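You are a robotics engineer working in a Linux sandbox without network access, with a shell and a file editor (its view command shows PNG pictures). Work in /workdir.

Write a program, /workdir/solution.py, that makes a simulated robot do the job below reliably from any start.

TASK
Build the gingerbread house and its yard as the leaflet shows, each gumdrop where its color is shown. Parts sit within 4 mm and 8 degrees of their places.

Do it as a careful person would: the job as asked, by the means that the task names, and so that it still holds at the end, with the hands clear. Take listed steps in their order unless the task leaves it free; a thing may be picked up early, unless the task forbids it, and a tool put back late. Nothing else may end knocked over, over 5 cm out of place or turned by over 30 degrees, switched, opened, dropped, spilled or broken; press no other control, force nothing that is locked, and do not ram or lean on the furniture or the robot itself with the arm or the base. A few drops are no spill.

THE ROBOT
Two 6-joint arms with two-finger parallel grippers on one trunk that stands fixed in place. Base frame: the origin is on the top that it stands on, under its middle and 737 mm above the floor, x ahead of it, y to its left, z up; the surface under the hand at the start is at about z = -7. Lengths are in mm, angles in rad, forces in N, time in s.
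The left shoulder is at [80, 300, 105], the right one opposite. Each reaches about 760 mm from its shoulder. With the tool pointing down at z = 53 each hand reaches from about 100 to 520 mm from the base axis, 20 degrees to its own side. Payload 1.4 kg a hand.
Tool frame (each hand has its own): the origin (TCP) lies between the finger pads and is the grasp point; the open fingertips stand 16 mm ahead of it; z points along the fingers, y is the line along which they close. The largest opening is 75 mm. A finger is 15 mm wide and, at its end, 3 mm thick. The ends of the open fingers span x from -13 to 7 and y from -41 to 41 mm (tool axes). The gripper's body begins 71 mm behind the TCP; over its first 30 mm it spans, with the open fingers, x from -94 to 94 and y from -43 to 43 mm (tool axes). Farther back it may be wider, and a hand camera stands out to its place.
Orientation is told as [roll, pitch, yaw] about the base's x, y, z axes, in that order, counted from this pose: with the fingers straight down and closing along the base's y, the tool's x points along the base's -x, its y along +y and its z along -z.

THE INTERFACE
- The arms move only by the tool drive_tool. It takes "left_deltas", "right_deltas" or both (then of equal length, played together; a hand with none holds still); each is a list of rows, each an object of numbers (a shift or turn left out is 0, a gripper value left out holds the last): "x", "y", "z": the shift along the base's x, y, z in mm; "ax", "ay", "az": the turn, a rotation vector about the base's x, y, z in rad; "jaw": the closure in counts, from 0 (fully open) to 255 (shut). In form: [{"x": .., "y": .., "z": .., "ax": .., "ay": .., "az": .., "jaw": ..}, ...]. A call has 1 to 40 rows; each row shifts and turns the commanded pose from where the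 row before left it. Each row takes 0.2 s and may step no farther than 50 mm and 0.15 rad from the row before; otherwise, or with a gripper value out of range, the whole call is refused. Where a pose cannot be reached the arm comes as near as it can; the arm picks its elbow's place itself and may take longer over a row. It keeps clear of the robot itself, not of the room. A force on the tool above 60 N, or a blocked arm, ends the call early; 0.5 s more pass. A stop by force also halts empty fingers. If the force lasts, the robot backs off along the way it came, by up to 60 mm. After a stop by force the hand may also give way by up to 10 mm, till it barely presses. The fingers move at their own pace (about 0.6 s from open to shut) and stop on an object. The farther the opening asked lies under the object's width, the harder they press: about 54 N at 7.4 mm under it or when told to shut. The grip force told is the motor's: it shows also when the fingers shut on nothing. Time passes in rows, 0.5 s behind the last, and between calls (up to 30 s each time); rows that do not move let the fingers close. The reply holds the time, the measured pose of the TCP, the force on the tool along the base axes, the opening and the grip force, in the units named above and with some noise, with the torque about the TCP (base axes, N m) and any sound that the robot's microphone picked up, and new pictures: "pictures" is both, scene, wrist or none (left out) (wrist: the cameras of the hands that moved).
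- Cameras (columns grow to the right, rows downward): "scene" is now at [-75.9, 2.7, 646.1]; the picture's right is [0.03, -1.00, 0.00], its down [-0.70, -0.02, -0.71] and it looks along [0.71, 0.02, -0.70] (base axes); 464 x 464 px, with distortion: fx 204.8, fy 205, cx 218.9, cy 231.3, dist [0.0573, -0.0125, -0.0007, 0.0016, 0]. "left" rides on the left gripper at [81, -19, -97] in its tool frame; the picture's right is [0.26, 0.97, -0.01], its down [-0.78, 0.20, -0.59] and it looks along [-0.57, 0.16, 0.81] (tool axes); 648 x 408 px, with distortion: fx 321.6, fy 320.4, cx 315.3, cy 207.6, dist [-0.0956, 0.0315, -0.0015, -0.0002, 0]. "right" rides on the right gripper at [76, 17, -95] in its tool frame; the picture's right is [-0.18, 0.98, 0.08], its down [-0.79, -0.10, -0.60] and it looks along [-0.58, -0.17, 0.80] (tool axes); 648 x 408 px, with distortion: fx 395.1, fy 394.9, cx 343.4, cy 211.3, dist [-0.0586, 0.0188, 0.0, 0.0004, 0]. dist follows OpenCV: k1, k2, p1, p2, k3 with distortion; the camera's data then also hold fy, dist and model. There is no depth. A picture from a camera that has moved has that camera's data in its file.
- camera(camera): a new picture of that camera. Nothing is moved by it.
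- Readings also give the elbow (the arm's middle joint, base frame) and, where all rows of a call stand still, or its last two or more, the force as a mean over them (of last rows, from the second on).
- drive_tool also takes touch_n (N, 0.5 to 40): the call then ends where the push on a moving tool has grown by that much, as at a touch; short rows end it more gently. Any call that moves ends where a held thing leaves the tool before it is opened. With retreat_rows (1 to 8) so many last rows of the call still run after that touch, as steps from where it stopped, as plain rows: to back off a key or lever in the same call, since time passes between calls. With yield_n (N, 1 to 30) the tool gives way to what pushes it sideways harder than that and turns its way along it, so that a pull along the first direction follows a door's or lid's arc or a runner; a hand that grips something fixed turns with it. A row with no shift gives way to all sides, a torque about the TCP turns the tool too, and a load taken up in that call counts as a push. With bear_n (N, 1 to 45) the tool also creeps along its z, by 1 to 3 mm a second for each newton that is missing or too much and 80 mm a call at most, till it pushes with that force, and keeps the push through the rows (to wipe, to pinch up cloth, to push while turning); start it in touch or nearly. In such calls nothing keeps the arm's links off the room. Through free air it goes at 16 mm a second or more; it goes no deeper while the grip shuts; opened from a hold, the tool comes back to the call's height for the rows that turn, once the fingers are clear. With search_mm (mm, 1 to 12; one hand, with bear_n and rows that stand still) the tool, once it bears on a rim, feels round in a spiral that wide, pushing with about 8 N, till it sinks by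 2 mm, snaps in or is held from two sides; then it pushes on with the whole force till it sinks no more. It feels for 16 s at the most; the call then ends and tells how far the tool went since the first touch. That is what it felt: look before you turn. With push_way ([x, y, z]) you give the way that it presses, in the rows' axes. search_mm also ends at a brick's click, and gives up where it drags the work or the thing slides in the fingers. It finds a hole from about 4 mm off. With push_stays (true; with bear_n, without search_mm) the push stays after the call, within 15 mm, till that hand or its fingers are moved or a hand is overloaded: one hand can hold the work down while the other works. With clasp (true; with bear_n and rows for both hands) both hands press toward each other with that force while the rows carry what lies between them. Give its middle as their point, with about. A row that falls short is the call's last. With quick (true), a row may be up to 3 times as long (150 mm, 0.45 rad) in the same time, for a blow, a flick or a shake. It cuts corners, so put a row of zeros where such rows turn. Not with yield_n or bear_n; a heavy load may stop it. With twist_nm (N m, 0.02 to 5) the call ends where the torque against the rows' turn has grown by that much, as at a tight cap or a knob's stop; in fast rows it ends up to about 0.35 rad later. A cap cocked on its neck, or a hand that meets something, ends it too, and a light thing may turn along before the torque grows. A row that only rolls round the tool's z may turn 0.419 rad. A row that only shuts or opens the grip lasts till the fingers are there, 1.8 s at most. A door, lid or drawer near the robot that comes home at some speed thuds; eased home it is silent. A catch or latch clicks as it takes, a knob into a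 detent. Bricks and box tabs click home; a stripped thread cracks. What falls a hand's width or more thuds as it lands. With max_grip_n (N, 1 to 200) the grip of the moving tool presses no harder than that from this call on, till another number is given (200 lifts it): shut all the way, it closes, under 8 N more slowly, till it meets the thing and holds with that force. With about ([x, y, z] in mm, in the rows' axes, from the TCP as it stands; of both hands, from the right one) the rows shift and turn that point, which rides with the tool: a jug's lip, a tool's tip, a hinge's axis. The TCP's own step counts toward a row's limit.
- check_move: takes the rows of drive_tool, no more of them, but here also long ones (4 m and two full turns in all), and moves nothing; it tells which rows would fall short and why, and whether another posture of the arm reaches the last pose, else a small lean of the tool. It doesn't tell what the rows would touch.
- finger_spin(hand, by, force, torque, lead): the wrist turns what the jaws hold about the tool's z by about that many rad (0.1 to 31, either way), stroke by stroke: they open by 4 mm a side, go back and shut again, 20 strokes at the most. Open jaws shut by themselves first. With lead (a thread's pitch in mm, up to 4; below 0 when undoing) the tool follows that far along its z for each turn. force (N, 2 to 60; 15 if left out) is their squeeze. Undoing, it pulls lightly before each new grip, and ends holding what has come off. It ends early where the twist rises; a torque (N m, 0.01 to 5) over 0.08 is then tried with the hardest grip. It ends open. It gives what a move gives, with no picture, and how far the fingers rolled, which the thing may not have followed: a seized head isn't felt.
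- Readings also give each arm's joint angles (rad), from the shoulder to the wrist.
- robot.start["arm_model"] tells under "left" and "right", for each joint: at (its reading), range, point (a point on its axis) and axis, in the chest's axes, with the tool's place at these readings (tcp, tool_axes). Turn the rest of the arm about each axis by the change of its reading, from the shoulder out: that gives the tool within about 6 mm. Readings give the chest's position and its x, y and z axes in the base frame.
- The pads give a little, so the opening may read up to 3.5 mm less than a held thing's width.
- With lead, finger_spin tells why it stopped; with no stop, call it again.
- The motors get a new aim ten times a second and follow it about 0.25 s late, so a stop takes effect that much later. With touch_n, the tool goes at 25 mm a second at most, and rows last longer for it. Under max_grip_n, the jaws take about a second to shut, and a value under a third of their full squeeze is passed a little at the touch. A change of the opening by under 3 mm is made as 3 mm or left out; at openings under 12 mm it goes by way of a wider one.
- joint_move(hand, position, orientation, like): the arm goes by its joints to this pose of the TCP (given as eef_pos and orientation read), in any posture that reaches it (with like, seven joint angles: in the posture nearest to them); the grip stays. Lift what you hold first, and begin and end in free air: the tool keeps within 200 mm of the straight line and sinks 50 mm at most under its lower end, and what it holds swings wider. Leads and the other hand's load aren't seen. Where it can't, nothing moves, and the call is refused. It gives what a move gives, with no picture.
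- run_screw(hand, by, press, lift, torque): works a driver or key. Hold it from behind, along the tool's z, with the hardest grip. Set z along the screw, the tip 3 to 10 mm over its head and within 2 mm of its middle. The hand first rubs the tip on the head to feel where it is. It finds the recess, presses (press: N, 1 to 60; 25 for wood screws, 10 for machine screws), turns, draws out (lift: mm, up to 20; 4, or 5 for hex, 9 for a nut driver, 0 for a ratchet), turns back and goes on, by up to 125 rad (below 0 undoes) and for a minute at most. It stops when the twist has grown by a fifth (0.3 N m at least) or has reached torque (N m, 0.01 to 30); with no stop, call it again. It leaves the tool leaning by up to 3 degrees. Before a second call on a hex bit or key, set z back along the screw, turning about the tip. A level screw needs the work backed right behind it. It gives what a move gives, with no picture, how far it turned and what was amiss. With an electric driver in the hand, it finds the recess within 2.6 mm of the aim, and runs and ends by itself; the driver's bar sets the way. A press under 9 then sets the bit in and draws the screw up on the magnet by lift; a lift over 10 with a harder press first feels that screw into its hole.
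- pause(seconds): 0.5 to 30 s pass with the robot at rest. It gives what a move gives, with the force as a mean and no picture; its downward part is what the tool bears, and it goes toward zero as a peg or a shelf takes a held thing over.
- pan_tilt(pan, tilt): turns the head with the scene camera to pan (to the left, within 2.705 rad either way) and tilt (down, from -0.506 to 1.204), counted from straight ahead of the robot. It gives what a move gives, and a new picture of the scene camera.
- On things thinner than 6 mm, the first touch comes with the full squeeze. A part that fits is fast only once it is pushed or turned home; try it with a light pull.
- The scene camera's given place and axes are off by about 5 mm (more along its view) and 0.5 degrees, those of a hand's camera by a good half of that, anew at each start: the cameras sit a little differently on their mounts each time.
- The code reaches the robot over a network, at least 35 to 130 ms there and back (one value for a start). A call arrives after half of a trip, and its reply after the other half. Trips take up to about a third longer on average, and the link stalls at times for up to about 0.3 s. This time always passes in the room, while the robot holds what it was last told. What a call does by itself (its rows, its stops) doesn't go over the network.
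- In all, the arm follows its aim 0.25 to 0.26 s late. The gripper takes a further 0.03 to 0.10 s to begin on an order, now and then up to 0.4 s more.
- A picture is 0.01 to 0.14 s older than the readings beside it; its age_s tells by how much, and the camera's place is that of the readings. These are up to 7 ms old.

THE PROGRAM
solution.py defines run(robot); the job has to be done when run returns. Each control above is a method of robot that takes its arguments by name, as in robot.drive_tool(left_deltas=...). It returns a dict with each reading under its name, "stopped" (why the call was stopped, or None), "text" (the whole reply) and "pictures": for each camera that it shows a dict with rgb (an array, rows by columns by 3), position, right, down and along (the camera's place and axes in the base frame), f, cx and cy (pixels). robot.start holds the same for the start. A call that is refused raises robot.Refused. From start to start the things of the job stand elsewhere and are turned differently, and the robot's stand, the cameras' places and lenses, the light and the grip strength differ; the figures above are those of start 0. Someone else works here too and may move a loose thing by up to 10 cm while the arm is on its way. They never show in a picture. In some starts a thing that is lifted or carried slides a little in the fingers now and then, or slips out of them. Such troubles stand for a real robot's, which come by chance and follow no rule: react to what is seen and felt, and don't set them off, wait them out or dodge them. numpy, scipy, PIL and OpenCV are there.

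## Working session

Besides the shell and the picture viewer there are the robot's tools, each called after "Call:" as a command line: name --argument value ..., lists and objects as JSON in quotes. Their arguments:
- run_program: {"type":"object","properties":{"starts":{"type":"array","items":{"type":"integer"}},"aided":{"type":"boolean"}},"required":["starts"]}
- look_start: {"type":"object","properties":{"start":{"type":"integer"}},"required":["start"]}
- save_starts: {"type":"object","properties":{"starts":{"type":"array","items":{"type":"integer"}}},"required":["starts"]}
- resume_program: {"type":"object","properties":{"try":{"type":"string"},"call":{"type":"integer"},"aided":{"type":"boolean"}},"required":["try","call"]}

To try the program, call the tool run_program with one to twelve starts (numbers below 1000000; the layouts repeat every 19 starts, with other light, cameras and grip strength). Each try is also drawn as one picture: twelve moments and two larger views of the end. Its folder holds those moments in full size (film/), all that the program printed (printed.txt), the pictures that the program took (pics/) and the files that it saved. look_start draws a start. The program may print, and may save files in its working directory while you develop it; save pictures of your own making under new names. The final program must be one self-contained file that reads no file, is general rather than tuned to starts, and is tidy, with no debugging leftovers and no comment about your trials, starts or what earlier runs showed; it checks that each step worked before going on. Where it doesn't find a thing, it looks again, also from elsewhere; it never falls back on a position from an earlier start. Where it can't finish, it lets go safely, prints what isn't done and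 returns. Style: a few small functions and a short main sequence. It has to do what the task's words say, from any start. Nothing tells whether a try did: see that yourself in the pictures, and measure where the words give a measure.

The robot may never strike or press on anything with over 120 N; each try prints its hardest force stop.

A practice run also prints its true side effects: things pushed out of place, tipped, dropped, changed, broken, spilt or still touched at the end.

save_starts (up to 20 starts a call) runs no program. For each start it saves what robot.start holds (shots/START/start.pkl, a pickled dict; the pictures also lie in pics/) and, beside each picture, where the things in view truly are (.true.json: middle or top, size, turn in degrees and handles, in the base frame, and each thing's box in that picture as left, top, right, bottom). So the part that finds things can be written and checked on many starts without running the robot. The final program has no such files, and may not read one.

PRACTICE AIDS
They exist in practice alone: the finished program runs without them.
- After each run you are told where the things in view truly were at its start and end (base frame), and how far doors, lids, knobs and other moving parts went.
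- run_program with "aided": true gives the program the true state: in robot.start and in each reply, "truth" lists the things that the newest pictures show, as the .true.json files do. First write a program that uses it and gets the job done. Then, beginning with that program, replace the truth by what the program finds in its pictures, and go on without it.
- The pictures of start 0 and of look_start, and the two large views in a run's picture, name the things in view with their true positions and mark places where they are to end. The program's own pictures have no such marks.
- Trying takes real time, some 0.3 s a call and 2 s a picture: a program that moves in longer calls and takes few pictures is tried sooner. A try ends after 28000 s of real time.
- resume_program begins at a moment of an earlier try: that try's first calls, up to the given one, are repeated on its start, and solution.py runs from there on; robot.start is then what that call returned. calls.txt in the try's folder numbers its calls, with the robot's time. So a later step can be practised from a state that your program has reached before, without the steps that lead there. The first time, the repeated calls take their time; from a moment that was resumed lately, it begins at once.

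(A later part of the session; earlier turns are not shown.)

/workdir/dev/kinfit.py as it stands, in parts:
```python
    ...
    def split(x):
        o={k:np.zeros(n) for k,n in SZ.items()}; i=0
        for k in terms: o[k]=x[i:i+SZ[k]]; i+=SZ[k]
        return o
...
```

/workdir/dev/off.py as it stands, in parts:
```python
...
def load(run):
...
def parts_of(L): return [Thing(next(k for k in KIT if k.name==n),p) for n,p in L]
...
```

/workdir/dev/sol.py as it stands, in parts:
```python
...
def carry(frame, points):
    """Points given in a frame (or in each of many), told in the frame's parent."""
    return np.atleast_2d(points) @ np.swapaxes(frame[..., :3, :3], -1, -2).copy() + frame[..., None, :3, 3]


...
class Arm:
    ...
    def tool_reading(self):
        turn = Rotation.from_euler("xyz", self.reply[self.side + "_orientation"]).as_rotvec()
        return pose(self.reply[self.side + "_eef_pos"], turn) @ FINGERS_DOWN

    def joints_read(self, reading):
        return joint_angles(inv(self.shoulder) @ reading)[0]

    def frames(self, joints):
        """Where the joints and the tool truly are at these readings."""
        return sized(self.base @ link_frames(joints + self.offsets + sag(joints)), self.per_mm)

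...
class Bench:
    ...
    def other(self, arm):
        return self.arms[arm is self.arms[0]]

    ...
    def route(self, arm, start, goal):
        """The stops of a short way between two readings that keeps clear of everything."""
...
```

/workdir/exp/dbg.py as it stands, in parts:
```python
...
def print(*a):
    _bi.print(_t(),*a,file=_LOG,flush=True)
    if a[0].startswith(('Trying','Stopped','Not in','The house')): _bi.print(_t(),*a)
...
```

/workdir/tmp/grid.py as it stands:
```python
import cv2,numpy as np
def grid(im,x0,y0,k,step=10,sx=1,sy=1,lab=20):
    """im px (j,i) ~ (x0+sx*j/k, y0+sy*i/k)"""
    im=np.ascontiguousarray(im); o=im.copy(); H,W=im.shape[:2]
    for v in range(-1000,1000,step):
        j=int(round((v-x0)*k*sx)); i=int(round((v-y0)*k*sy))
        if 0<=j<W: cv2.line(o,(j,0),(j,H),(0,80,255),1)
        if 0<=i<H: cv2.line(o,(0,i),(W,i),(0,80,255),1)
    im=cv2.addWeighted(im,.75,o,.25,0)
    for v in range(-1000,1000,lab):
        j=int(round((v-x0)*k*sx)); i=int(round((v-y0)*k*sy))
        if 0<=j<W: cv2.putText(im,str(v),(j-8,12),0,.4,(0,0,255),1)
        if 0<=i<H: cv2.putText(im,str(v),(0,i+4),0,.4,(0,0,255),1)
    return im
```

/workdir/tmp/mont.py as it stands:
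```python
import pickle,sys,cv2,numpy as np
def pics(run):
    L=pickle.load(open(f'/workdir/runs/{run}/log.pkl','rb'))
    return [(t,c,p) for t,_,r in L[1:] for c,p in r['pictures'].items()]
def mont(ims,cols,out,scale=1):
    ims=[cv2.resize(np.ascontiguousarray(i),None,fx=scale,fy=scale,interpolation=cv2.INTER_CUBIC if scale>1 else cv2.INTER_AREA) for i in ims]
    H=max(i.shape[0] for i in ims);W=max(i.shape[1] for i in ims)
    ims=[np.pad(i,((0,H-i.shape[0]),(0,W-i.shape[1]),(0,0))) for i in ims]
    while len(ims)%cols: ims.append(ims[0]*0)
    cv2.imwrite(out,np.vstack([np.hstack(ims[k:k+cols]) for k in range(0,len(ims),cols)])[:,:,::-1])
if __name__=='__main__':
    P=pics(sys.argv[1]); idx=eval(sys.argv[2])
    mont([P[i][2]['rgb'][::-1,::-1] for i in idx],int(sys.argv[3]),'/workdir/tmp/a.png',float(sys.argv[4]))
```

```bash
cd /workdir && cat src/40_fit* src/45_find* exp/dbg.py mk.sh
```

```text
# ---------------------------------------------------------------- fitting shapes to pictures

ACROSS = np.arange(-10, 10.1, 0.5)
# Ever finer searches for the beads: reach and stride in pixels.
BEAD_SEARCHES = ((60, 3), (16, 2), (5, 1))


def edge_evidence(view, points, tangents, outward=None, colours=None):
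    """How much of an edge the picture has at each step along a contour's normals.

    Where the outward direction is known, an edge counts more if it has the right colour inside."""
    pixels = view.pixels(points)
    along = unit(view.pixels(points + 0.1 * tangents) - pixels)
    normals = along[:, ::-1] * (1, -1)
    if outward is not None:
        normals[((view.pixels(points + 0.1 * outward) - pixels) * normals).sum(1) < 0] *= -1
    lines = pixels[:, None] + ACROSS[:, None] * normals[:, None]
    change = np.gradient(sum(sample(view.log, lines + k * along[:, None]) for k in (-1, 0, 1)) / 3, 0.5, axis=1)
    rise = np.sqrt((change ** 2).mean(2))
    peak = (rise >= np.roll(rise, 1, 1)) & (rise >= np.roll(rise, -1, 1)) & (abs(ACROSS) < ACROSS[-1])
    evidence = peak * (rise / (rise + 0.03)) ** 2
    for colour in set(colours[outward.any(1)]) if outward is not None else ():
        rows = outward.any(1) & (colours == colour)
        inside = sample(view.colours[colour], lines[rows] - 2 * normals[rows, None])
        evidence[rows] *= change[rows].sum(2) < 0 if colour in (PIPING, WHITE) else 0.4 + 0.6 * inside
    return view, points, normals, (2 * evidence + np.roll(evidence, 1, 1) + np.roll(evidence, -1, 1)) / 4


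def align(edges, pivot, sigma, spreads, slacks=(1e-3,), before=None):
    """The small motion that lays contours on the pictures' edges; with an earlier one, it is about +- sigma.

    Besides, each picture may lie off by about so many pixels of slack."""
    slopes = np.vstack([np.einsum("nai,na->ni", view.slopes(points, pivot), normals) for view, points, normals, _ in edges])
    slopes, sigma = np.c_[slopes, block_diag(*[edge[2] for edge in edges])], np.r_[sigma, np.repeat(slacks, 2)]
    evidence, moved = np.vstack([edge[3] for edge in edges]), before.moved if before else 0 * sigma
    done = moved * (np.arange(len(sigma)) < 6)
    for spread in np.repeat(spreads, 4):
        pull = evidence * np.exp(-0.5 * ((ACROSS - (slopes @ (moved - done))[:, None]) / spread) ** 2) / spread + 1e-12
        moved, information = solve(slopes, pull @ ACROSS / pull.sum(1) + slopes @ done, pull.sum(1) / 15, sigma)
    return SimpleNamespace(motion=pivot @ pose(*np.split(moved[:6] - done[:6], 2)) @ inv(pivot), moved=moved,
                           information=information[:6, :6], quality=pull.sum() / (len(pull) + 10))


def match_beads(view, things, reach, stride):
    """For each group of beads in sight: its middle, its weight and its agreement at shifts in the picture."""
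    grey = cv2.GaussianBlur(view.log.mean(2), (0, 0), 0.7 * stride)
    shifts = grid(*[np.arange(-reach, reach + 1, stride)] * 2)
    found = []
    for points, brightness in bead_patches(view.eye):
        shown = view.shows(points, things)
        if shown.sum() >= 120:
            seen = sample(grey, view.pixels(points[shown])[:, None] + shifts)
            seen -= seen.mean(0)
            agreement = unit(brightness[shown] - brightness[shown].mean()) @ seen
            agreement /= np.sqrt((seen ** 2).sum(0) + len(seen) * 0.03 ** 2)
            found.append((points[shown].mean(0), min(1, shown.sum() / 400), agreement))
    return (shifts, *map(np.array, zip(*found))) if found else None


def shift_camera(view, middles, shifts, weights, sigma, pivot):
    """Move the view's camera so that most of the middles show shifted as told."""
    slopes, trust = view.slopes(middles, pivot), weights
    for _ in range(6):
        step = solve(slopes.reshape(-1, 6), shifts.ravel(), 2 * trust.repeat(2), sigma)[0]
        trust = weights / (1 + ((slopes @ step - shifts) ** 2).sum(1) / 4)
    view.pose = pivot @ inv(pivot @ pose(step[:3], step[3:])) @ view.pose


def locate_camera(view, things, searches, sigma, pivot):
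    """Correct the view's pose by the beads that it shows, by about +- sigma in the pivot's frame."""
    for reach, stride in searches:
        matches = match_beads(view, things, reach, stride)
        if matches:
            shifts, middles, weights, agreement = matches
            if reach > 30:
                side = 2 * reach // stride + 1
                near = [cv2.dilate(row.reshape(side, side), np.ones((3, 3))).ravel() for row in agreement]
                agreement[:] = weights @ (near + 0.3 * agreement) / weights.sum()
            shift_camera(view, middles, shifts[agreement.argmax(1)], weights * agreement.max(1).clip(0) ** 2, sigma, pivot)
    for spreads in ((2, 1.4, 1), (1, 0.8)):
        points, tangents = cake_contour(view.eye)
        shown = view.shows(points, things)
        fit = align([edge_evidence(view, points[shown], tangents[shown])], pivot, sigma, spreads)
        view.pose = inv(fit.motion) @ view.pose
    return fit


# ---------------------------------------------------------------- finding parts

# How far a fit may shift and turn a part that rests on a top, lies anyhow, or has just been let go.
RESTING, LOOSE, SETTLED = (5, 5, 2, 0.006, 0.006, 0.15), (5, 5, 5, 0.15, 0.15, 0.15), (2, 2, 2, 0.05, 0.05, 0.05)
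SPREADS = ((5, 3, 2), (2, 1.4), (1, 0.8))


def ground(points):
    """The height of the top that lies under each point."""
    heights = np.full(points.shape[:-1], TABLE_Z)
    for low, high in FIXTURES[1:3]:
        heights[((points > low) & (points < high))[..., :2].all(-1)] = high[2]
    return heights


def outline(view, thing, others):
    """Points, tangents, outward vectors and colours of those edges of a thing that show in a view."""
    points, tangents, outward, colours = thing.shape.contour(carry(inv(thing.pose), view.eye)[0])
    points, turn = carry(thing.pose, points), thing.pose[:3, :3].T
    shown = view.shows(points, [thing, *others])
    return points[shown], tangents[shown] @ turn, outward[shown] @ turn, colours[shown]


def cake_shift(view, things, starts):
    """How the cake board and what stands on it have slid: the best of the fits that begin at these shifts."""
    def slid(shift):
        for spreads in SPREADS:
            edges = edge_evidence(view, carry(shift, points), tangents @ shift[:3, :3].T)
            fit = align([edges], np.eye(4), (8, 8, 0.5, 0.002, 0.002, 0.06), spreads)
            shift = fit.motion @ shift
        return fit.quality, twist(shift) * (1, 1, 0, 0, 0, 1)

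    lines = np.hstack(cake_contour(view.eye))
    lines = [lines[view.shows(lines[:, :3], things)]]
    lines += [np.hstack(outline(view, thing, things)[:2])[::3] for thing in things if ground(thing.middle) == 0]
    points, tangents = np.hsplit(np.vstack(lines), 2)
    return max(map(slid, starts), key=lambda found: found[0])


def fit_edges(shape, frame, views, others, sigma, pivot):
    """The thing of this shape, near this pose, whose edges lie best on the pictures."""
    thing = Thing(shape, frame)
    for spreads in SPREADS:
        edges = [edge_evidence(view, *outline(view, thing, others)) for view in views]
        thing.fit = align(edges, pivot, sigma, spreads, [view.slack for view in views], thing.fit)
        thing.pose = thing.fit.motion @ thing.pose
    return thing


class Search:
    """A search for one shape by its colours, in those parts of the views that other things don't explain."""

    def __init__(self, shape, views, others):
        self.shape, self.views, self.others = shape, views, others
        colours, self.layers = np.unique(shape.skin[:, 7], return_inverse=True)
        masks = [view.unexplained(others) for view in views]
        self.clues = [np.vstack([(view.colours[colour] - 0.501) * mask for colour in colours]) for view, mask in zip(views, masks)]

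    def clues_at(self, index, pixels, layers):
        height = len(self.views[index].free)
        return sample(self.clues[index], np.stack([pixels[..., 0], pixels[..., 1].clip(0, height - 1) + height * layers], -1))

    def rate(self, frames, count):
        """For each pose: the area that speaks for it less the area against it, and the area that is seen."""
        skin, areas = np.float32(self.shape.skin[:count]), np.zeros((2, len(frames)))
        middles = carry(frames, self.shape.middle)[:, 0]
        for index, view in enumerate(self.views):
            ways = unit(view.eye - middles)
            near = (ways @ view.pose[:3, 2] < -0.55) & (norm(view.eye - middles, axis=1) < 520)
            weights = (np.einsum("ni,nij->nj", ways[near], frames[near, :3, :3]) @ skin[:, 3:6].T).clip(0) * skin[:, 6]
            clues = self.clues_at(index, view.pixels(skin[:, :3], frames[near]), self.layers[:count])
            areas[:, near] += (weights * clues).sum(1), (weights * (clues != 0)).sum(1)
        return areas * len(self.shape.skin) / len(skin)

    def guesses(self, low, high, loose, count=5000):
        """Poses that put the shape where its colours show within or under a box."""
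        low = np.append(low[:2], TABLE_Z)
        spots = RANDOM.uniform(low, high, (int(np.prod(np.subtract(high, low)) / 250) + 2000, 3)).astype(np.float32)
        spots = spots[(spots[:, 2] > ground(spots)) & (loose | (spots[:, 2] < ground(spots) + self.shape.high[2] + 10))]
        anchors = RANDOM.choice(len(self.layers), len(spots), p=self.shape.skin[:, 6] / self.shape.skin[:, 6].sum())
        votes = sum(self.clues_at(i, view.pixels(spots), self.layers[anchors]) for i, view in enumerate(self.views))
        votes = np.float64(votes).clip(1e-4, 2) ** 2
        chosen = RANDOM.choice(len(spots), count, p=votes / votes.sum())
        frames = turned(Z, RANDOM.uniform(0, 2 * np.pi, count)) @ RANDOM.choice(self.shape.stances, count)
        frames = pose(turn=RANDOM.normal(0, 1, (count, 3)) * RANDOM.choice((0.2, 1.5), (count, 1)) * loose) @ frames
        shifts = spots[chosen] - carry(frames, self.shape.skin[anchors[chosen], None, :3])[:, 0]
        if not loose:
            shifts[:, 2] = ground(shifts) + RANDOM.choice((0, 8.5), count)
        return pose(shifts) @ frames

    def climb(self, frames, loose, sizes, points):
        """The poses, bettered by ever smaller random steps about the shape's middle."""
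        centre, rows = pose(self.shape.middle), np.arange(len(frames))
        for size in np.geomspace(*sizes):
            steps = RANDOM.normal(0, size, (len(frames), 16, 6)) * (RANDOM.random((len(frames), 16, 6)) < 0.6) * (1, 1, 0.4, loose, loose, 1)
            steps[..., 3:] /= norm(self.shape.high - self.shape.middle)
            steps[:, 0] = 0
            tried = stepped(frames[:, None] @ centre, steps) @ inv(centre)
            frames = tried[rows, self.rate(tried.reshape(-1, 4, 4), points)[0].reshape(len(rows), -1).argmax(1)]
        return frames

    def best(self, frames, count, points):
        """So many of the best poses that differ clearly from each other."""
        balance, seen = self.rate(frames, points)
        frames, chosen = frames[np.argsort(-balance / np.sqrt(seen + 1))], []
        marks = np.c_[carry(frames, self.shape.middle)[:, 0] / norm(self.shape.high - self.shape.middle), frames[:, :3, 2]]
        while len(frames) and len(chosen) < count:
            chosen.append(frames[0])
            apart = norm(marks - marks[0], axis=1) > 0.3
            frames, marks = frames[apart], marks[apart]
        return np.array(chosen)

    def judge(self, frame, sigma, pivot=None):
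        """The thing that is fitted from this pose on, with a measure of how well it fits."""
        middle = carry(frame, self.shape.middle)
        views = sorted(self.views, key=lambda view: norm(view.eye - middle)
                       / (0.1 + view.shows(carry(frame, self.shape.skin[:40, :3]), self.others).mean()))
        thing = fit_edges(self.shape, frame, views[:4], self.others, sigma, pose(middle[0]) if pivot is None else pivot)
        (balance,), (seen,) = self.rate(thing.pose[None], 600)
        thing.match = balance / (0.5 * seen + 0.03 * self.shape.skin[:, 6].sum())
        thing.merit = thing.fit.quality + 0.4 * thing.match
        thing.sure = thing.fit.quality + 0.2 * thing.match > 0.42 and thing.match > 0.05
        thing.likely = thing.fit.quality + 0.25 * thing.match > 0.33
        return thing

    def polish(self, thing, sigma, pivot=None):
        """The best among a fit and those that begin farther along the thing's length."""
        along = np.eye(3)[(self.shape.high - self.shape.low).argmax()]
        fits = [self.judge(thing.pose @ pose(shift * along), sigma, pivot) for shift in (-13, -6, 6, 13)]
        best = max(fits, key=lambda each: each.merit)
        return best if best.merit > thing.merit + 0.01 and norm(best.middle - thing.middle) > 2 else thing

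    def within(self, low, high, loose=False):
        """The thing that fits best within a box: in one of its stances or, if loose, in any pose."""
        points = int(1.5 * len(self.shape.skin) ** 0.5)
        frames = self.climb(self.best(self.guesses(low, high, loose), 30, points // 2), loose, (9, 3, 7), points)
        frames = self.climb(self.best(frames, 6, 4 * points), loose, (5, 0.7, 12), 4 * points)
        return max((self.judge(frame, LOOSE if loose else RESTING) for frame in self.best(frames, 4, 400)), key=lambda thing: thing.merit)




import pickle as _pk, time as _time, builtins as _bi, traceback as _tb
_LOG=open('log.txt','w')
def print(*a):
    _bi.print(_t(),*a,file=_LOG,flush=True)
    if a[0].startswith(('Trying','Stopped','Not in','The house')): _bi.print(_t(),*a)
class Rec:
    def __init__(s, robot): s._r=robot; s.start=s.last=robot.start; s.Refused=robot.Refused; s.n=0; s.tr=[]
    def __getattr__(s,name):
        def f(**kw):
            s.last=r=getattr(s._r,name)(**kw); s.n+=1
            s.tr.append((name,TAG[0],{k:v for k,v in kw.items() if 'deltas' not in k},{k:v for k,v in r.items() if k not in('pictures','truth')}))
            for l in r['text'].split('\n'):
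                if 'sound' in l.lower() or 'thud' in l: print('  SOUND',l[:150])
            return r
        return f
np.set_printoptions(precision=1,suppress=True,linewidth=170)
SHOTS=[]; TAG=['cake']; BENCH=None; ROBOT=None
def _t(): return f"[{ROBOT.n}]"
def fmt(s): return '('+' '.join(f'{x:.1f}' for x in s[:3])+' | '+' '.join(f'{x:.1f}' for x in np.degrees(s[3:]))+')'
def _tilt(f): return np.degrees(np.arccos(np.clip(f[2,2],-1,1)))
def _wrap(name,tag=None,after=None):
    f=globals()[name]
    def g(*a,**k):
        old=TAG[0]
        if tag: TAG[0]=tag(*a) if callable(tag) else tag
        try: r=f(*a,**k)
        finally: TAG[0]=old
        if after: after(r,*a)
        return r
    globals()[name]=g
def _meth(cls,name,after):
    f=getattr(cls,name)
    def g(*a,**k):
        r=f(*a,**k); after(r,*a); return r
    setattr(cls,name,g)
_wrap('find_parts','survey',lambda r,b,*a:print('FOUND',len(b.parts),'pictures',len(SHOTS),b.parts[-1].shape.name,b.parts[-1].middle))
_wrap('read_leaflet','leaflet',lambda r,b:print('leaflet',r))
_wrap('inspect',lambda b,p,*a:'inspect '+p.shape.name)
_wrap('refind',None,lambda r,p,*a:print('INSPECT',p.shape.name,r.middle,'moved %.1f tilt %.0f q%.2f m%.2f'%(norm(r.middle-p.middle),_tilt(r.pose),r.fit.quality,r.match)))
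_wrap('follow_cake','follow'); _wrap('cake_shift',None,lambda r,v,*a:print('cake',v.arm.side[0],'q%.2f'%r[0],fmt(r[1]),'trim',*[fmt(a.trimmed) for a in BENCH.arms])); _meth(Bench,'rebase',lambda r,b,s:print('REBASE',fmt(twist(s))))
_wrap('review','check'); _wrap('take',lambda b,p,*a:'take '+p.shape.name); _wrap('put',lambda b,a,*r:'put '+a.held.shape.name)
_wrap('plan_move',None,lambda l,b,p,g:print('  PLAN',l.arm.side,'cost %.1f'%l.cost,'to',l.end[:3,3],'hold',l.hold[:3,3],'tilts %.0f %.0f'%(180-_tilt(p.pose@l.hold),180-_tilt(l.end@l.hold))))
def _sits(r,p,g):
    o=inv(g)@p.pose; d=p.middle-carry(g,p.shape.middle)[0]
    if norm(d)<30: print('  SITS',p.shape.name,r,d,'tilt %.1f yaw %.1f'%(_tilt(o),np.degrees(np.arctan(o[1,0]/o[0,0]))))
_wrap('sits',None,_sits)
def _b(r,s,*a):
    global BENCH
    BENCH=s
_meth(Bench,'__init__',_b)
def _p(v,arm):
    r=ROBOT.last; o=BENCH.other(arm)
    SHOTS.append(dict(tag=TAG[0],call=ROBOT.n,side=arm.side,picture=r['pictures'][arm.side],pose=v.pose,opening=arm.opening,truth=r.get('truth'),joints=v.joints,ojoints=o.true_joints,oopen=o.opening,parts=[(p.shape.name,p.pose) for p in BENCH.parts]))
    v.index=len(SHOTS)-1
_meth(Arm,'picture',_p)
_meth(Arm,'send',lambda ok,arm,*a: ok or print('  STOP',arm.side,arm.reply['stopped'],[l[:230] for l in arm.reply['text'].split('\n') if not l.startswith(('left_','right_','chest','head','time','truth')) and 'joints allow' not in l]))
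_sq=Arm.squeeze
def _s(arm,w,f):
    n=ROBOT.n; r=_sq(arm,w,f); print('   grip',r,'w%.1f'%(w/arm.per_mm),*['%.1f/%.1f'%(t[3][arm.side+'_opening'],t[3][arm.side+'_grip_force']) for t in ROBOT.tr[n::2]]); return r
Arm.squeeze=_s
FITS=[]; QUIET=[0]
def _show(t,s,frame,word):
    print('  ',word,len(s.views),fmt(step_between(frame,t.pose)),f'q{t.fit.quality:.2f} m{t.match:.2f}')
    for v in s.views: SHOTS[v.index].update(pose=v.pose,found=(t.shape.name,t.pose))
def _j(t,s,frame,*a):
    if QUIET[0]: FITS.append((t,s))
    elif TAG[0].startswith(('take','put','check')): _show(t,s,frame,'judge')
_meth(Search,'judge',_j)
_mg=refit_grip
def refit_grip(s,tool,frame,*a):
    QUIET[0]=1; r=_mg(s,tool,frame,*a); QUIET[0]=0; FITS.clear(); _show(r,s,frame,'held'); return r
_lower=lower
def lower(arm,end,*a):
    f=arm.follow; out=[]
    def g(p,**k):
        r=f(p,**k); out.append(('W' if len(p)>=8 else '')+'%.1f,%.1f,%.1f'%tuple(step_between(end,arm.held.pose)[:3])+'/%.0f'%arm.reply[arm.side+'_wrist_force'][2]); return r
    arm.follow=g
    try: return _lower(arm,end,*a)
    finally: del arm.follow; print('   lower',*out)
_run=run
def run(robot):
    global ROBOT
    ROBOT=Rec(robot)
    try: globals().get('main',_run)(ROBOT)
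    except Exception: print('CRASH',_tb.format_exc()); _bi.print('CRASH')
    finally:
        print('END pictures',len(SHOTS),'cpu',round(_time.process_time()),'time',ROBOT.tr[-1][3].get('time'))
        _pk.dump((SHOTS,robot.start,[(a.shared,a.own,a.sightings) for a in BENCH.arms],[(a.cast,a.backdrop) for a in BENCH.arms],[(p.shape.name,p.pose) for p in BENCH.parts],ROBOT.tr),open('shots.pkl','wb'))
#!/bin/bash
cd /workdir; cat src/*.py "$@" > solution.py; python3 -c "import ast;ast.parse(open('/workdir/solution.py').read())"; cat src/*.py > dev/sol.py
```

```bash
cd /workdir && cat > tmp/t50.py <<'E'
import re,glob,sys,collections,numpy as np
D=collections.defaultdict(list)
for f in sorted(sum([glob.glob(f'runs/{p}*/log.txt') for p in sys.argv[1:]],[])):
    for l in open(f):
        m=re.search(r'INSPECT (.*?) \[(.*?)\] moved (\S+) tilt (\S+) q(\S+) m(\S+)',l)
        if m: D[m[1]].append((float(m[5]),float(m[6]),float(m[3]),f[5:16]+l.split()[0]))
for k,v in D.items():
    a=np.array([x[:3] for x in v])
    print(k,len(a),'q',np.percentile(a[:,0],[0,10,50,100]),'m',np.percentile(a[:,1],[0,10,50,100]).round(2))
    print('    low:',[(x[0],x[1],x[3]) for x in v if x[1]<0.15][:8])
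E
python3 tmp/t50.py 030 031; grep -n "slipped" runs/03[01]*/log.txt; cat tmp/tr.py
```

```text
gable 17 q [0.48 0.48 0.53 0.65] m [0.54 0.57 0.62 0.73]
    low: []
wall 18 q [0.27  0.45  0.525 0.61 ] m [0.31 0.37 0.64 0.77]
    low: []
roof 16 q [0.5   0.505 0.665 0.78 ] m [0.7  0.72 0.77 0.8 ]
    low: []
ridge 8 q [0.52  0.52  0.615 0.72 ] m [0.35 0.4  0.53 0.56]
    low: []
chimney 51 q [0.22 0.24 0.26 0.62] m [0.   0.22 0.5  0.61]
    low: [(0.6, 0.0, '031_start53[740]'), (0.59, 0.0, '031_start53[1301]'), (0.62, 0.06, '031_start53[1550]')]
fence 16 q [0.12  0.335 0.57  0.64 ] m [0.   0.21 0.47 0.78]
    low: [(0.12, 0.0, '031_start43[458]'), (0.27, 0.14, '031_start43[460]')]
tree 46 q [0.33  0.355 0.44  0.57 ] m [0.16 0.3  0.51 0.7 ]
    low: []
pumpkin 25 q [0.12  0.176 0.32  0.56 ] m [-0.11  0.    0.25  0.7 ]
    low: [(0.14, 0.0, '031_start53[749]'), (0.12, -0.02, '031_start53[751]'), (0.16, 0.0, '031_start53[772]'), (0.21, 0.0, '031_start53[802]'), (0.25, 0.0, '031_start53[862]'), (0.32, 0.0, '031_start53[865]'), (0.36, 0.0, '031_start53[911]'), (0.3, 0.0, '031_start53[914]')]
red gumdrop 12 q [0.4   0.454 0.555 0.68 ] m [0.48 0.56 0.67 0.79]
    low: []
green gumdrop 15 q [0.03  0.302 0.59  0.69 ] m [-0.38  0.2   0.8   0.85]
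    low: [(0.19, -0.14, '030_start48[716]'), (0.03, -0.38, '030_start48[718]')]
yellow gumdrop 34 q [0.3   0.333 0.455 0.73 ] m [0.09 0.21 0.58 0.84]
    low: [(0.4, 0.13, '031_start53[1562]'), (0.39, 0.09, '031_start53[1697]')]
purple gumdrop 11 q [0.2  0.47 0.6  0.75] m [0.   0.64 0.76 0.79]
    low: [(0.2, 0.0, '031_start53[1570]')]
runs/031_start53/log.txt:149:[723] Trying again: the pumpkin slipped out of the fingers.
runs/031_start53/log.txt:474:[1533] Trying again: the purple gumdrop slipped out of the fingers.
import sys,pickle,numpy as np
np.set_printoptions(precision=1,suppress=True,linewidth=200)
D=pickle.load(open(f'/workdir/runs/{sys.argv[1]}/shots.pkl','rb')); side=sys.argv[2]; a,b=map(int,sys.argv[3:5]); name=sys.argv[5] if len(sys.argv)>5 else None
T={s['call']:s for s in D[0]}
for n in range(a,b+1):
    c,tag,kw,r=D[5][n-1]
    if c=='camera': print(n,c,kw,[(t['centre'],t['tilt']) for t in T[n]['truth'] or [] if name and name in t['name']])
    elif c=='drive_tool': print(n,'%.1f'%r['time'],np.array(r[side+'_eef_pos']),np.array(r[side+'_wrist_force']),r[side+'_opening'],r[side+'_grip_force'],(r['stopped'] or '')[:60])
```

```bash
cd /workdir && sed -n 140,175p runs/031_start53/log.txt | cut -c1-190; python3 tmp/tr.py 031_start53 right 718 724; grep -n "INSPECT chimney" runs/031_start53/log.txt runs/031_start{43,50,6}/log.txt| cut -c1-150; sed -n 466,476p runs/031_start53/log.txt | cut -c1-190
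```

```text
[692]    held 2 (-0.1 -0.4 0.4 | -0.0 0.0 0.0) q0.51 m0.47
[697]    lower 0.5,0.2,7.9/-0 -0.6,0.4,4.6/0 0.2,0.9,1.4/0 0.5,0.7,1.4/2
[701]    judge 2 (1.5 0.2 -0.7 | 0.3 -1.5 -2.5) q0.56 m0.53
[701]   SITS tree True [1.1 0.7 0.6] tilt 1.5 yaw -2.6
[704] cake r q0.62 (0.4 0.4 0.0 | -0.0 -0.0 0.0) trim (-1.2 0.9 0.9 | 0.2 1.2 -0.1) (2.1 -0.6 -2.8 | -0.3 -0.0 0.4)
[708] INSPECT pumpkin [ 140.2 -390.2    6. ] moved 1.2 tilt 0 q0.53 m0.50
[708]   PLAN right cost 1.2 to [-43.5 -78.9   0. ] hold [-0.2  0.9 24.5] tilts 10 10
[713]    judge 1 (-0.4 -0.1 -0.0 | -0.0 -0.0 0.0) q0.43 m0.46
[720]    grip True w28.2 27.6/1.7 27.4/3.8
[723] Trying again: the pumpkin slipped out of the fingers.
[726] cake l q0.48 (0.2 0.5 0.0 | -0.0 -0.0 0.2) trim (-1.1 0.8 0.1 | 0.2 1.2 -0.0) (-0.2 -0.1 -0.1 | 0.0 -0.0 -0.0)
[736]    judge 4 (-0.2 -0.2 0.5 | -0.2 0.1 -0.2) q0.62 m0.35
[736]   SITS gable True [0.2 1.1 0.1] tilt 0.4 yaw 0.1
[736]    judge 4 (0.5 -0.9 -0.1 | -0.5 0.3 -0.3) q0.56 m0.32
[736]   SITS gable True [1.1 0.9 0.1] tilt 0.4 yaw -0.3
[736]    judge 4 (-0.0 -0.1 0.4 | 0.3 0.0 -0.1) q0.60 m0.16
[736]   SITS wall True [0.5 0.5 0.9] tilt 0.6 yaw -0.1
[736]    judge 4 (0.5 -0.6 0.0 | -0.9 0.7 -0.3) q0.48 m0.55
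[736]   SITS wall True [ 0.9  0.5 -0.1] tilt 0.8 yaw -0.4
[736]    judge 4 (0.5 0.8 -0.2 | -0.0 -0.2 0.3) q0.62 m0.42
[736]   SITS roof True [ 1.7  1.8 -0. ] tilt 1.0 yaw -0.2
[736]    judge 4 (0.0 0.3 -0.3 | -0.2 -0.3 -0.4) q0.74 m0.38
[736]   SITS roof True [-0.1  0.4 -0.2] tilt 0.8 yaw -0.1
[736]    judge 4 (0.3 -0.7 0.4 | -0.2 0.4 -0.0) q0.62 m0.06
[736]   SITS ridge True [-0.   0.9  0.2] tilt 0.8 yaw -0.3
[736]    judge 4 (-0.3 -0.1 -0.0 | 0.0 -0.0 -0.0) q0.27 m-0.01
[740] INSPECT chimney [ 29.3  -0.5 114.4] moved 0.4 tilt 1 q0.60 m0.00
[743] INSPECT chimney [ 29.4  -0.4 114.1] moved 0.3 tilt 1 q0.55 m0.16
[743]   SITS chimney True [ 0.5 -0.4 -0.1] tilt 0.5 yaw 75.1
[743]    judge 4 (0.1 0.5 -1.1 | 0.2 0.3 0.3) q0.61 m0.69
[743]   SITS fence True [ 0.3  0.5 -1.2] tilt 0.7 yaw 0.0
[743]    judge 4 (-0.2 1.4 -0.1 | -0.2 0.5 -0.0) q0.62 m0.53
[743]   SITS fence True [ 0.3  0.9 -0.5] tilt 1.2 yaw -0.0
[743]    judge 4 (-0.4 -0.5 -0.7 | -0.2 0.9 -1.4) q0.49 m0.57
[743]   SITS tree True [-0.3  0.3 -0.6] tilt 0.7 yaw -2.0
[743]    judge 4 (-0.0 0.4 -1.3 | -0.5 0.5 0.3) q0.50 m0.25
718 1402.6 [ 435.3 -401.    30.9] [ 0.1 -0.8  0.3] 27.6 1.7 
719 1403.5 [ 435.5 -401.1   30.8] [ 0.3 -0.3  0.6] 31.6 0.1 
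720 1404.5 [ 435.3 -400.6   30.8] [-0.3 -0.1  0.5] 27.4 3.8 
721 1405.8 [ 434.1 -401.1   41.6] [ 0.7 -0.1 -0.9] 27.4 3.7 
722 1407.2 [ 435.1 -401.3   55.3] [ 0.1  0.1 -0.7] 27.4 4.4 
723 1413.8 [ 455.2 -434.4  312.3] [-0.8  1.2 -1.7] 26.8 53.9 stopped in row 17 (right hand): the held thing left the tool
724 1420.3 [ 318.4 -338.9  279.1] [0.3 0.2 0.8] 26.8 53.5 
runs/031_start53/log.txt:79:[437] INSPECT chimney [ 166.4 -170.8   11.6] moved 6.0 tilt 0 q0.49 m0.46
runs/031_start53/log.txt:166:[740] INSPECT chimney [ 29.3  -0.5 114.4] moved 0.4 tilt 1 q0.60 m0.00
runs/031_start53/log.txt:167:[743] INSPECT chimney [ 29.4  -0.4 114.1] moved 0.3 tilt 1 q0.55 m0.16
runs/031_start53/log.txt:309:[1301] INSPECT chimney [ 29.3  -0.6 114.4] moved 0.3 tilt 1 q0.59 m0.00
runs/031_start53/log.txt:310:[1304] INSPECT chimney [ 29.2  -0.5 114.2] moved 0.2 tilt 0 q0.54 m0.22
runs/031_start53/log.txt:491:[1550] INSPECT chimney [ 28.9  -0.3 114.5] moved 0.5 tilt 1 q0.62 m0.06
runs/031_start43/log.txt:80:[416] INSPECT chimney [ 148.1 -275.6   14.8] moved 1.0 tilt 0 q0.39 m0.37
runs/031_start50/log.txt:76:[396] INSPECT chimney [ 156.8 -300.6   14.7] moved 2.2 tilt 0 q0.25 m0.26
runs/031_start50/log.txt:77:[398] INSPECT chimney [ 157.  -301.5   13.3] moved 1.0 tilt 0 q0.31 m0.30
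runs/031_start50/log.txt:78:[400] INSPECT chimney [ 156.9 -301.2   13.6] moved 0.4 tilt 0 q0.31 m0.31
runs/031_start6/log.txt:74:[376] INSPECT chimney [-107.  -223.6   13.1] moved 0.5 tilt 0 q0.45 m0.41
[1506]    judge 2 (0.7 -0.3 -0.7 | -0.1 0.1 -0.0) q0.34 m-0.02
[1506]   SITS yellow gumdrop True [ 0.2  0.6 -1.5] tilt 0.3 yaw -30.1
[1509] cake r q0.64 (0.1 2.5 0.0 | -0.0 -0.0 -0.0) trim (-0.7 -0.9 0.0 | 0.2 0.0 0.0) (0.2 -0.6 -1.1 | -0.3 0.1 0.3)
[1512] cake l q0.52 (0.3 0.4 0.0 | -0.0 0.0 0.0) trim (-0.2 -0.4 -0.2 | 0.1 0.0 0.0) (-0.2 -0.2 -0.9 | -0.3 0.1 0.3)
[1517] INSPECT purple gumdrop [  69.2 -441.6   -8.3] moved 0.9 tilt 0 q0.65 m0.79
[1517]   PLAN right cost 1.1 to [-84.8 -19.2   0. ] hold [-0.  -1.5 24. ] tilts 0 0
[1521]    judge 1 (0.4 -0.2 -0.0 | -0.0 -0.0 0.0) q0.47 m0.56
[1530]    grip True w15.6 14.8/1.3 14.4/2.4
[1533] Trying again: the purple gumdrop slipped out of the fingers.
[1536] cake l q0.52 (0.4 0.2 0.0 | -0.0 0.0 0.2) trim (0.6 -0.3 -0.9 | 0.1 0.0 0.0) (-0.2 -0.1 0.1 | -0.1 -0.1 0.0)
[1546]    judge 4 (-0.3 -0.1 0.3 | 0.3 0.0 -0.2) q0.61 m0.32
```

```bash
cd /workdir && cat dev/off.py | head -60; cat tmp/t40.py; cat tmp/pl.sh; cat dev/ed.py
```

```text
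import sys,pickle,time
sys.path[:0]=['/workdir/dev','/workdir/tmp']
import sol
from sol import *
from mont import mont
np.set_printoptions(precision=2,suppress=True,linewidth=200)
def offarms(start):
    st=pickle.load(open(f'/workdir/shots/{start}/start.pkl','rb')) if isinstance(start,int) else start
    r=SimpleNamespace(start=st); cp=find_cake(View(st['pictures']['scene']))
    return [Arm(r,s,cp) for s in ('left','right')]
def load(run):
    D=pickle.load(open(f'/workdir/runs/{run}/shots.pkl','rb')); S,st,cal=D[:3]
    B=Bench(SimpleNamespace(start=st))
    for a,(sh,own,sg) in zip(B.arms,cal):
        a.adopt(sh,own); a.sightings=sg; a.reply=dict(a.reply)
    if len(D)>3:
        B.parts=parts_of(D[4])
    B.D=D
    def V(i):
        s=S[i]; a=B.arms[s['side']=='right']; o=B.other(a)
        a.robot.camera=lambda camera:{'pictures':{camera:s['picture']}}
        a.reply[a.side+'_opening']=s['opening']; o.reply[o.side+'_opening']=s['oopen']; o.joints=s['ojoints']; o.play=a.play=0
        a.note=lambda r:None; a.joints=s['joints']
        return B.picture(a)
    for a in B.arms: learn_colours(a,[V(i) for i in tagged(S,'cake',a.side)])
    return B,S,V
def tagged(S,tag,side=None): return [i for i,s in enumerate(S) if s['tag']==tag and side in (None,s['side'])]
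from grid import grid as G
def rect(v,F,x0,x1,y0,y1,k,z=0,step=5,lab=10,gam=.7):
    """plane x-y of frame F, y up"""
    xs=np.arange(x0,x1,1/k); ys=np.arange(y1,y0,-1/k)
    P=np.stack(np.broadcast_arrays(xs[None,:],ys[:,None],float(z)),-1)
    px=v.pixels(P.reshape(-1,3),F).reshape(P.shape[:2]+(2,))
    im=cv2.remap(v.rgb,np.float32(px),None,cv2.INTER_CUBIC)
    im=np.uint8(255*(im/255)**gam)
    return G(im,x0,y1,k,step,1,-1,lab) if step else im
UP=np.eye(4)[:,[1,2,0,3]]
NAMES={'gable':GABLE,'wall':WALL,'fence':FENCE,'tree':TREE,'roof':ROOF,'ridge':RIDGE,'chimney':CHIMNEY,'pumpkin':PUMPKIN,'red':GUMDROPS[RED],'yellow':GUMDROPS[YELLOW],'green':GUMDROPS[GREEN],'purple':GUMDROPS[PURPLE]}
def nameof(t): return next(k for k,v in NAMES.items() if v is t.shape)
def truths(S):
    T={}
    for s in S:
        for t in s['truth'] or []: T[(t['name'],tuple(t['centre']))]=t
    return list(T.values())
def draw(v,things,k=1,occl=True,col=(0,255,255)):
    im=cv2.resize(np.uint8(255*(v.rgb/255)**.7),None,fx=k,fy=k,interpolation=cv2.INTER_CUBIC)
    for t in things:
        p=carry(t.pose,t.shape.contour(carry(inv(t.pose),v.eye)[0])[0])
        p=p[v.shows(p,things if occl else [t])]
        px=np.int32((v.pixels(p)+.5)*k); im[px[:,1],px[:,0]]=col
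    return im
def base2world(B):
    a=B.arms[0]; C=inv(pose(a.shared[:3],a.shared[3:6])@a.given_base)
    bs=[inv(x.base@inv(x.shoulder)) for x in B.arms]
    return pose(np.mean([b[:3,3] for b in bs],0),Z*np.mean([np.arctan2(b[1,0],b[0,0]) for b in bs]))
def truething(t,B,dz=0):
    C=base2world(B); k=B.arms[0].per_mm
    name=next(n for n in NAMES if n in t['name'].split()); sh=NAMES[name]
    c=carry(inv(C),[t['centre']])[0]*k+dz*Z; yaw=np.radians(t['yaw'])-twist(C)[5]-(np.pi/2 if name in('gable','wall','fence','tree') else 0)
    return Thing(sh,pose(c,yaw*Z)@turned(X,np.radians(t['tilt']))@pose(-sh.middle))
import sys; sys.path[:0]=['dev','tmp']
from off import *
run,side=sys.argv[1:3]; B,S,V=load(run); a=B.arms[side=='right']; TR=B.D[5]
for n in eval(sys.argv[3]):
    r=TR[n-1][3]
    if TR[n-1][0]!='drive_tool': continue
    a.reply=r; j=a.joints_read(a.tool_reading())
    P=parts_of([s for s in S if s['call']<=n][-1]['parts'])
    c,rad=a.balls(j,a.opening); out=[]
    for i,t in enumerate(B.fixtures+P):
        d=t.shape.distance(carry(inv(t.pose),c[3:]))-rad[3:]
        out.append((round(float(d.min()),1),getattr(t.shape,'name',type(t.shape).__name__),tuple(c[3:][d.argmin()].round())))
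    print(n,a.opening,a.frames(j)[6][:3,3],*[f"{o[0]} {o[1]} {np.array(o[2])}" for o in sorted(out,key=lambda o:o[0])[:4]])
export OMP_NUM_THREADS=1; python3 tmp/t12.py 015_start{39,40,42,43} 016_start{45,48,49,50,51} > tmp/o1 2>&1 & python3 tmp/t12.py 016_start{52,53,54,56} 013_start{0,22,6,9,36,8} > tmp/o2 2>&1; wait; cat tmp/o1 tmp/o2
import glob
def _f(n): return n if '/' in n else glob.glob(f'/workdir/src/{n}*')[0]
def sub(n,a,b):
    f=_f(n); s=open(f).read(); assert a in s,(f,a); open(f,'w').write(s.replace(a,b))
def between(n,a,b,new):
    f=_f(n); s=open(f).read(); i=s.index(a); j=s.index(b,i+1) if b else len(s); open(f,'w').write(s[:i]+new+s[j:])
```

```bash
cd /workdir && cat > tmp/t51.py <<'E'
# replay carries: highest point of the held part on the route
import sys; sys.path[:0]=['dev','tmp']
from off import *
for run in sys.argv[1:]:
    B,S,V=load(run); TR=B.D[5]; out=[]
    for n in range(1,len(TR)):
        if TR[n][1].startswith('put') and TR[n-1][1].startswith('take'):
            name=TR[n][1][4:]; sh=[s for s in S if s['call']<=n][-1]; a=B.arms[sh['side']=='right']; o=B.other(a)
            m=n
            while TR[m+1][0]=='drive_tool' and TR[m+1][1]==TR[n][1] and norm(np.subtract(TR[m+1][3][a.side+'_eef_pos'],TR[m][3][a.side+'_eef_pos']))>3: m+=1
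            B.parts=parts_of(sh['parts']); o.joints=o.parked; a.play=0
            a.reply=TR[n-3][3]; t0=a.frames(a.joints_read(a.tool_reading()))[6]
            part=min([p for p in B.parts if p.shape.name==name],key=lambda p:norm(p.middle-t0[:3,3])); a.held=part; a.grip=inv(t0)@part.pose
            a.reply=TR[n-1][3]; j0=a.joints_read(a.tool_reading())
            a.reply=TR[m][3]; j1=a.joints_read(a.tool_reading())
            if TR[m][3]['stopped']: a.held=None; continue
            t=time.time(); way=np.r_[[j0],B.route(a,j0,j1)]; t=time.time()-t
            path=np.vstack([np.linspace(p,q,20) for p,q in zip(way,way[1:])])
            z=carry(a.frames(path)[:,6]@a.grip,part.shape.middle)[:,0,2]
            out.append(f"{name[:4]} {z[0]:.0f}/{z.max():.0f}/{z[-1]:.0f}"+(f" {t:.0f}s" if t>2 else '')); a.held=None
    print(run,' | '.join(out))
E
./mk.sh exp/dbg.py; OMP_NUM_THREADS=1 python3 tmp/t51.py 031_start{43,53,50,6} 030_start{22,48}
```

```text
031_start43 gabl 105/132/79 | gabl 99/156/78 | wall 48/199/118 | wall 47/121/121 | roof 35/191/109 | roof 36/141/107 | ridg 29/157/126 | chim 38/168/140 | fenc 33/128/40 | fenc 31/226/40 | tree 51/98/59 | tree 47/313/57 | pump 32/77/38 | red  29/255/37 | gree 16/63/14 | gree 14/159/34 | yell 26/206/30 | purp 32/151/37 | tree 58/60/60 | tree 59/59/59
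031_start53 gabl 70/111/77 | gabl 69/205/78 | wall 46/185/117 | wall 50/122/122 | roof 36/181/107 | roof 36/140/108 | ridg 31/156/128 | chim 36/166/140 | fenc 32/92/41 | fenc 32/212/42 | tree 50/94/60 | tree 50/122/39 | tree 39/221/62 | pump 20/94/38 | red  15/188/33 | red  26/206/34 5s | gree 25/226/34 | yell 14/206/17 | yell 8/56/16 | yell 13/71/34 | purp 24/75/30 | purp 24/238/35 | yell 32/35/35
031_start50 gabl 71/110/79 | gabl 71/205/80 | wall 49/183/122 | wall 47/122/122 | roof 35/145/105 | roof 33/134/103 | ridg 29/155/127 | chim 38/166/140 | fenc 33/69/42 | fenc 35/209/41 | tree 53/94/60 | tree 52/208/40 | tree 40/213/59 | pump 30/46/37 | red  28/219/33 | gree 14/79/28 | gree 25/245/34 6s | yell 27/217/33 | purp 26/213/36
031_start6 gabl 70/117/80 | gabl 70/218/77 | wall 48/194/123 | wall 46/121/121 | roof 31/191/108 | roof 35/137/106 | ridg 33/154/126 | chim 37/168/140 | fenc 33/124/39 | fenc 30/225/42 | tree 54/61/61 | tree 50/217/58 | pump 19/47/38 | red  15/34/26 | red  24/82/30 | red  27/186/35 3s | gree 27/157/35 | yell 28/301/35 | purp 26/205/35
030_start22 gabl 69/105/77 | gabl 66/202/80 | wall 46/172/121 | wall 52/124/124 | roof 36/169/107 | roof 35/106/106 | ridg 30/149/126 | chim 37/160/138 | chim 14/196/140 | fenc 33/80/42 | fenc 31/100/41 | tree 51/65/61 | tree 47/132/59 | pump 29/37/37 | red  29/237/35 5s | gree 12/128/11 3s | gree 13/185/31 | gree 26/266/34 | yell 27/286/35 | purp 26/191/32
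030_start48 gabl 69/80/79 | gabl 67/212/77 | wall 47/185/117 | wall 47/122/122 | roof 33/186/108 | roof 35/137/106 | ridg 29/154/126 | chim 37/164/139 | fenc 31/199/39 | fenc 31/213/41 | tree 53/94/60 | tree 49/89/53 | tree 53/142/60 | pump 31/97/38 | red  27/150/33 | gree 27/122/34 | yell 14/112/15 | yell 14/14/13 | yell 11/277/33 3s | yell 27/203/34 | purp 26/200/36
```

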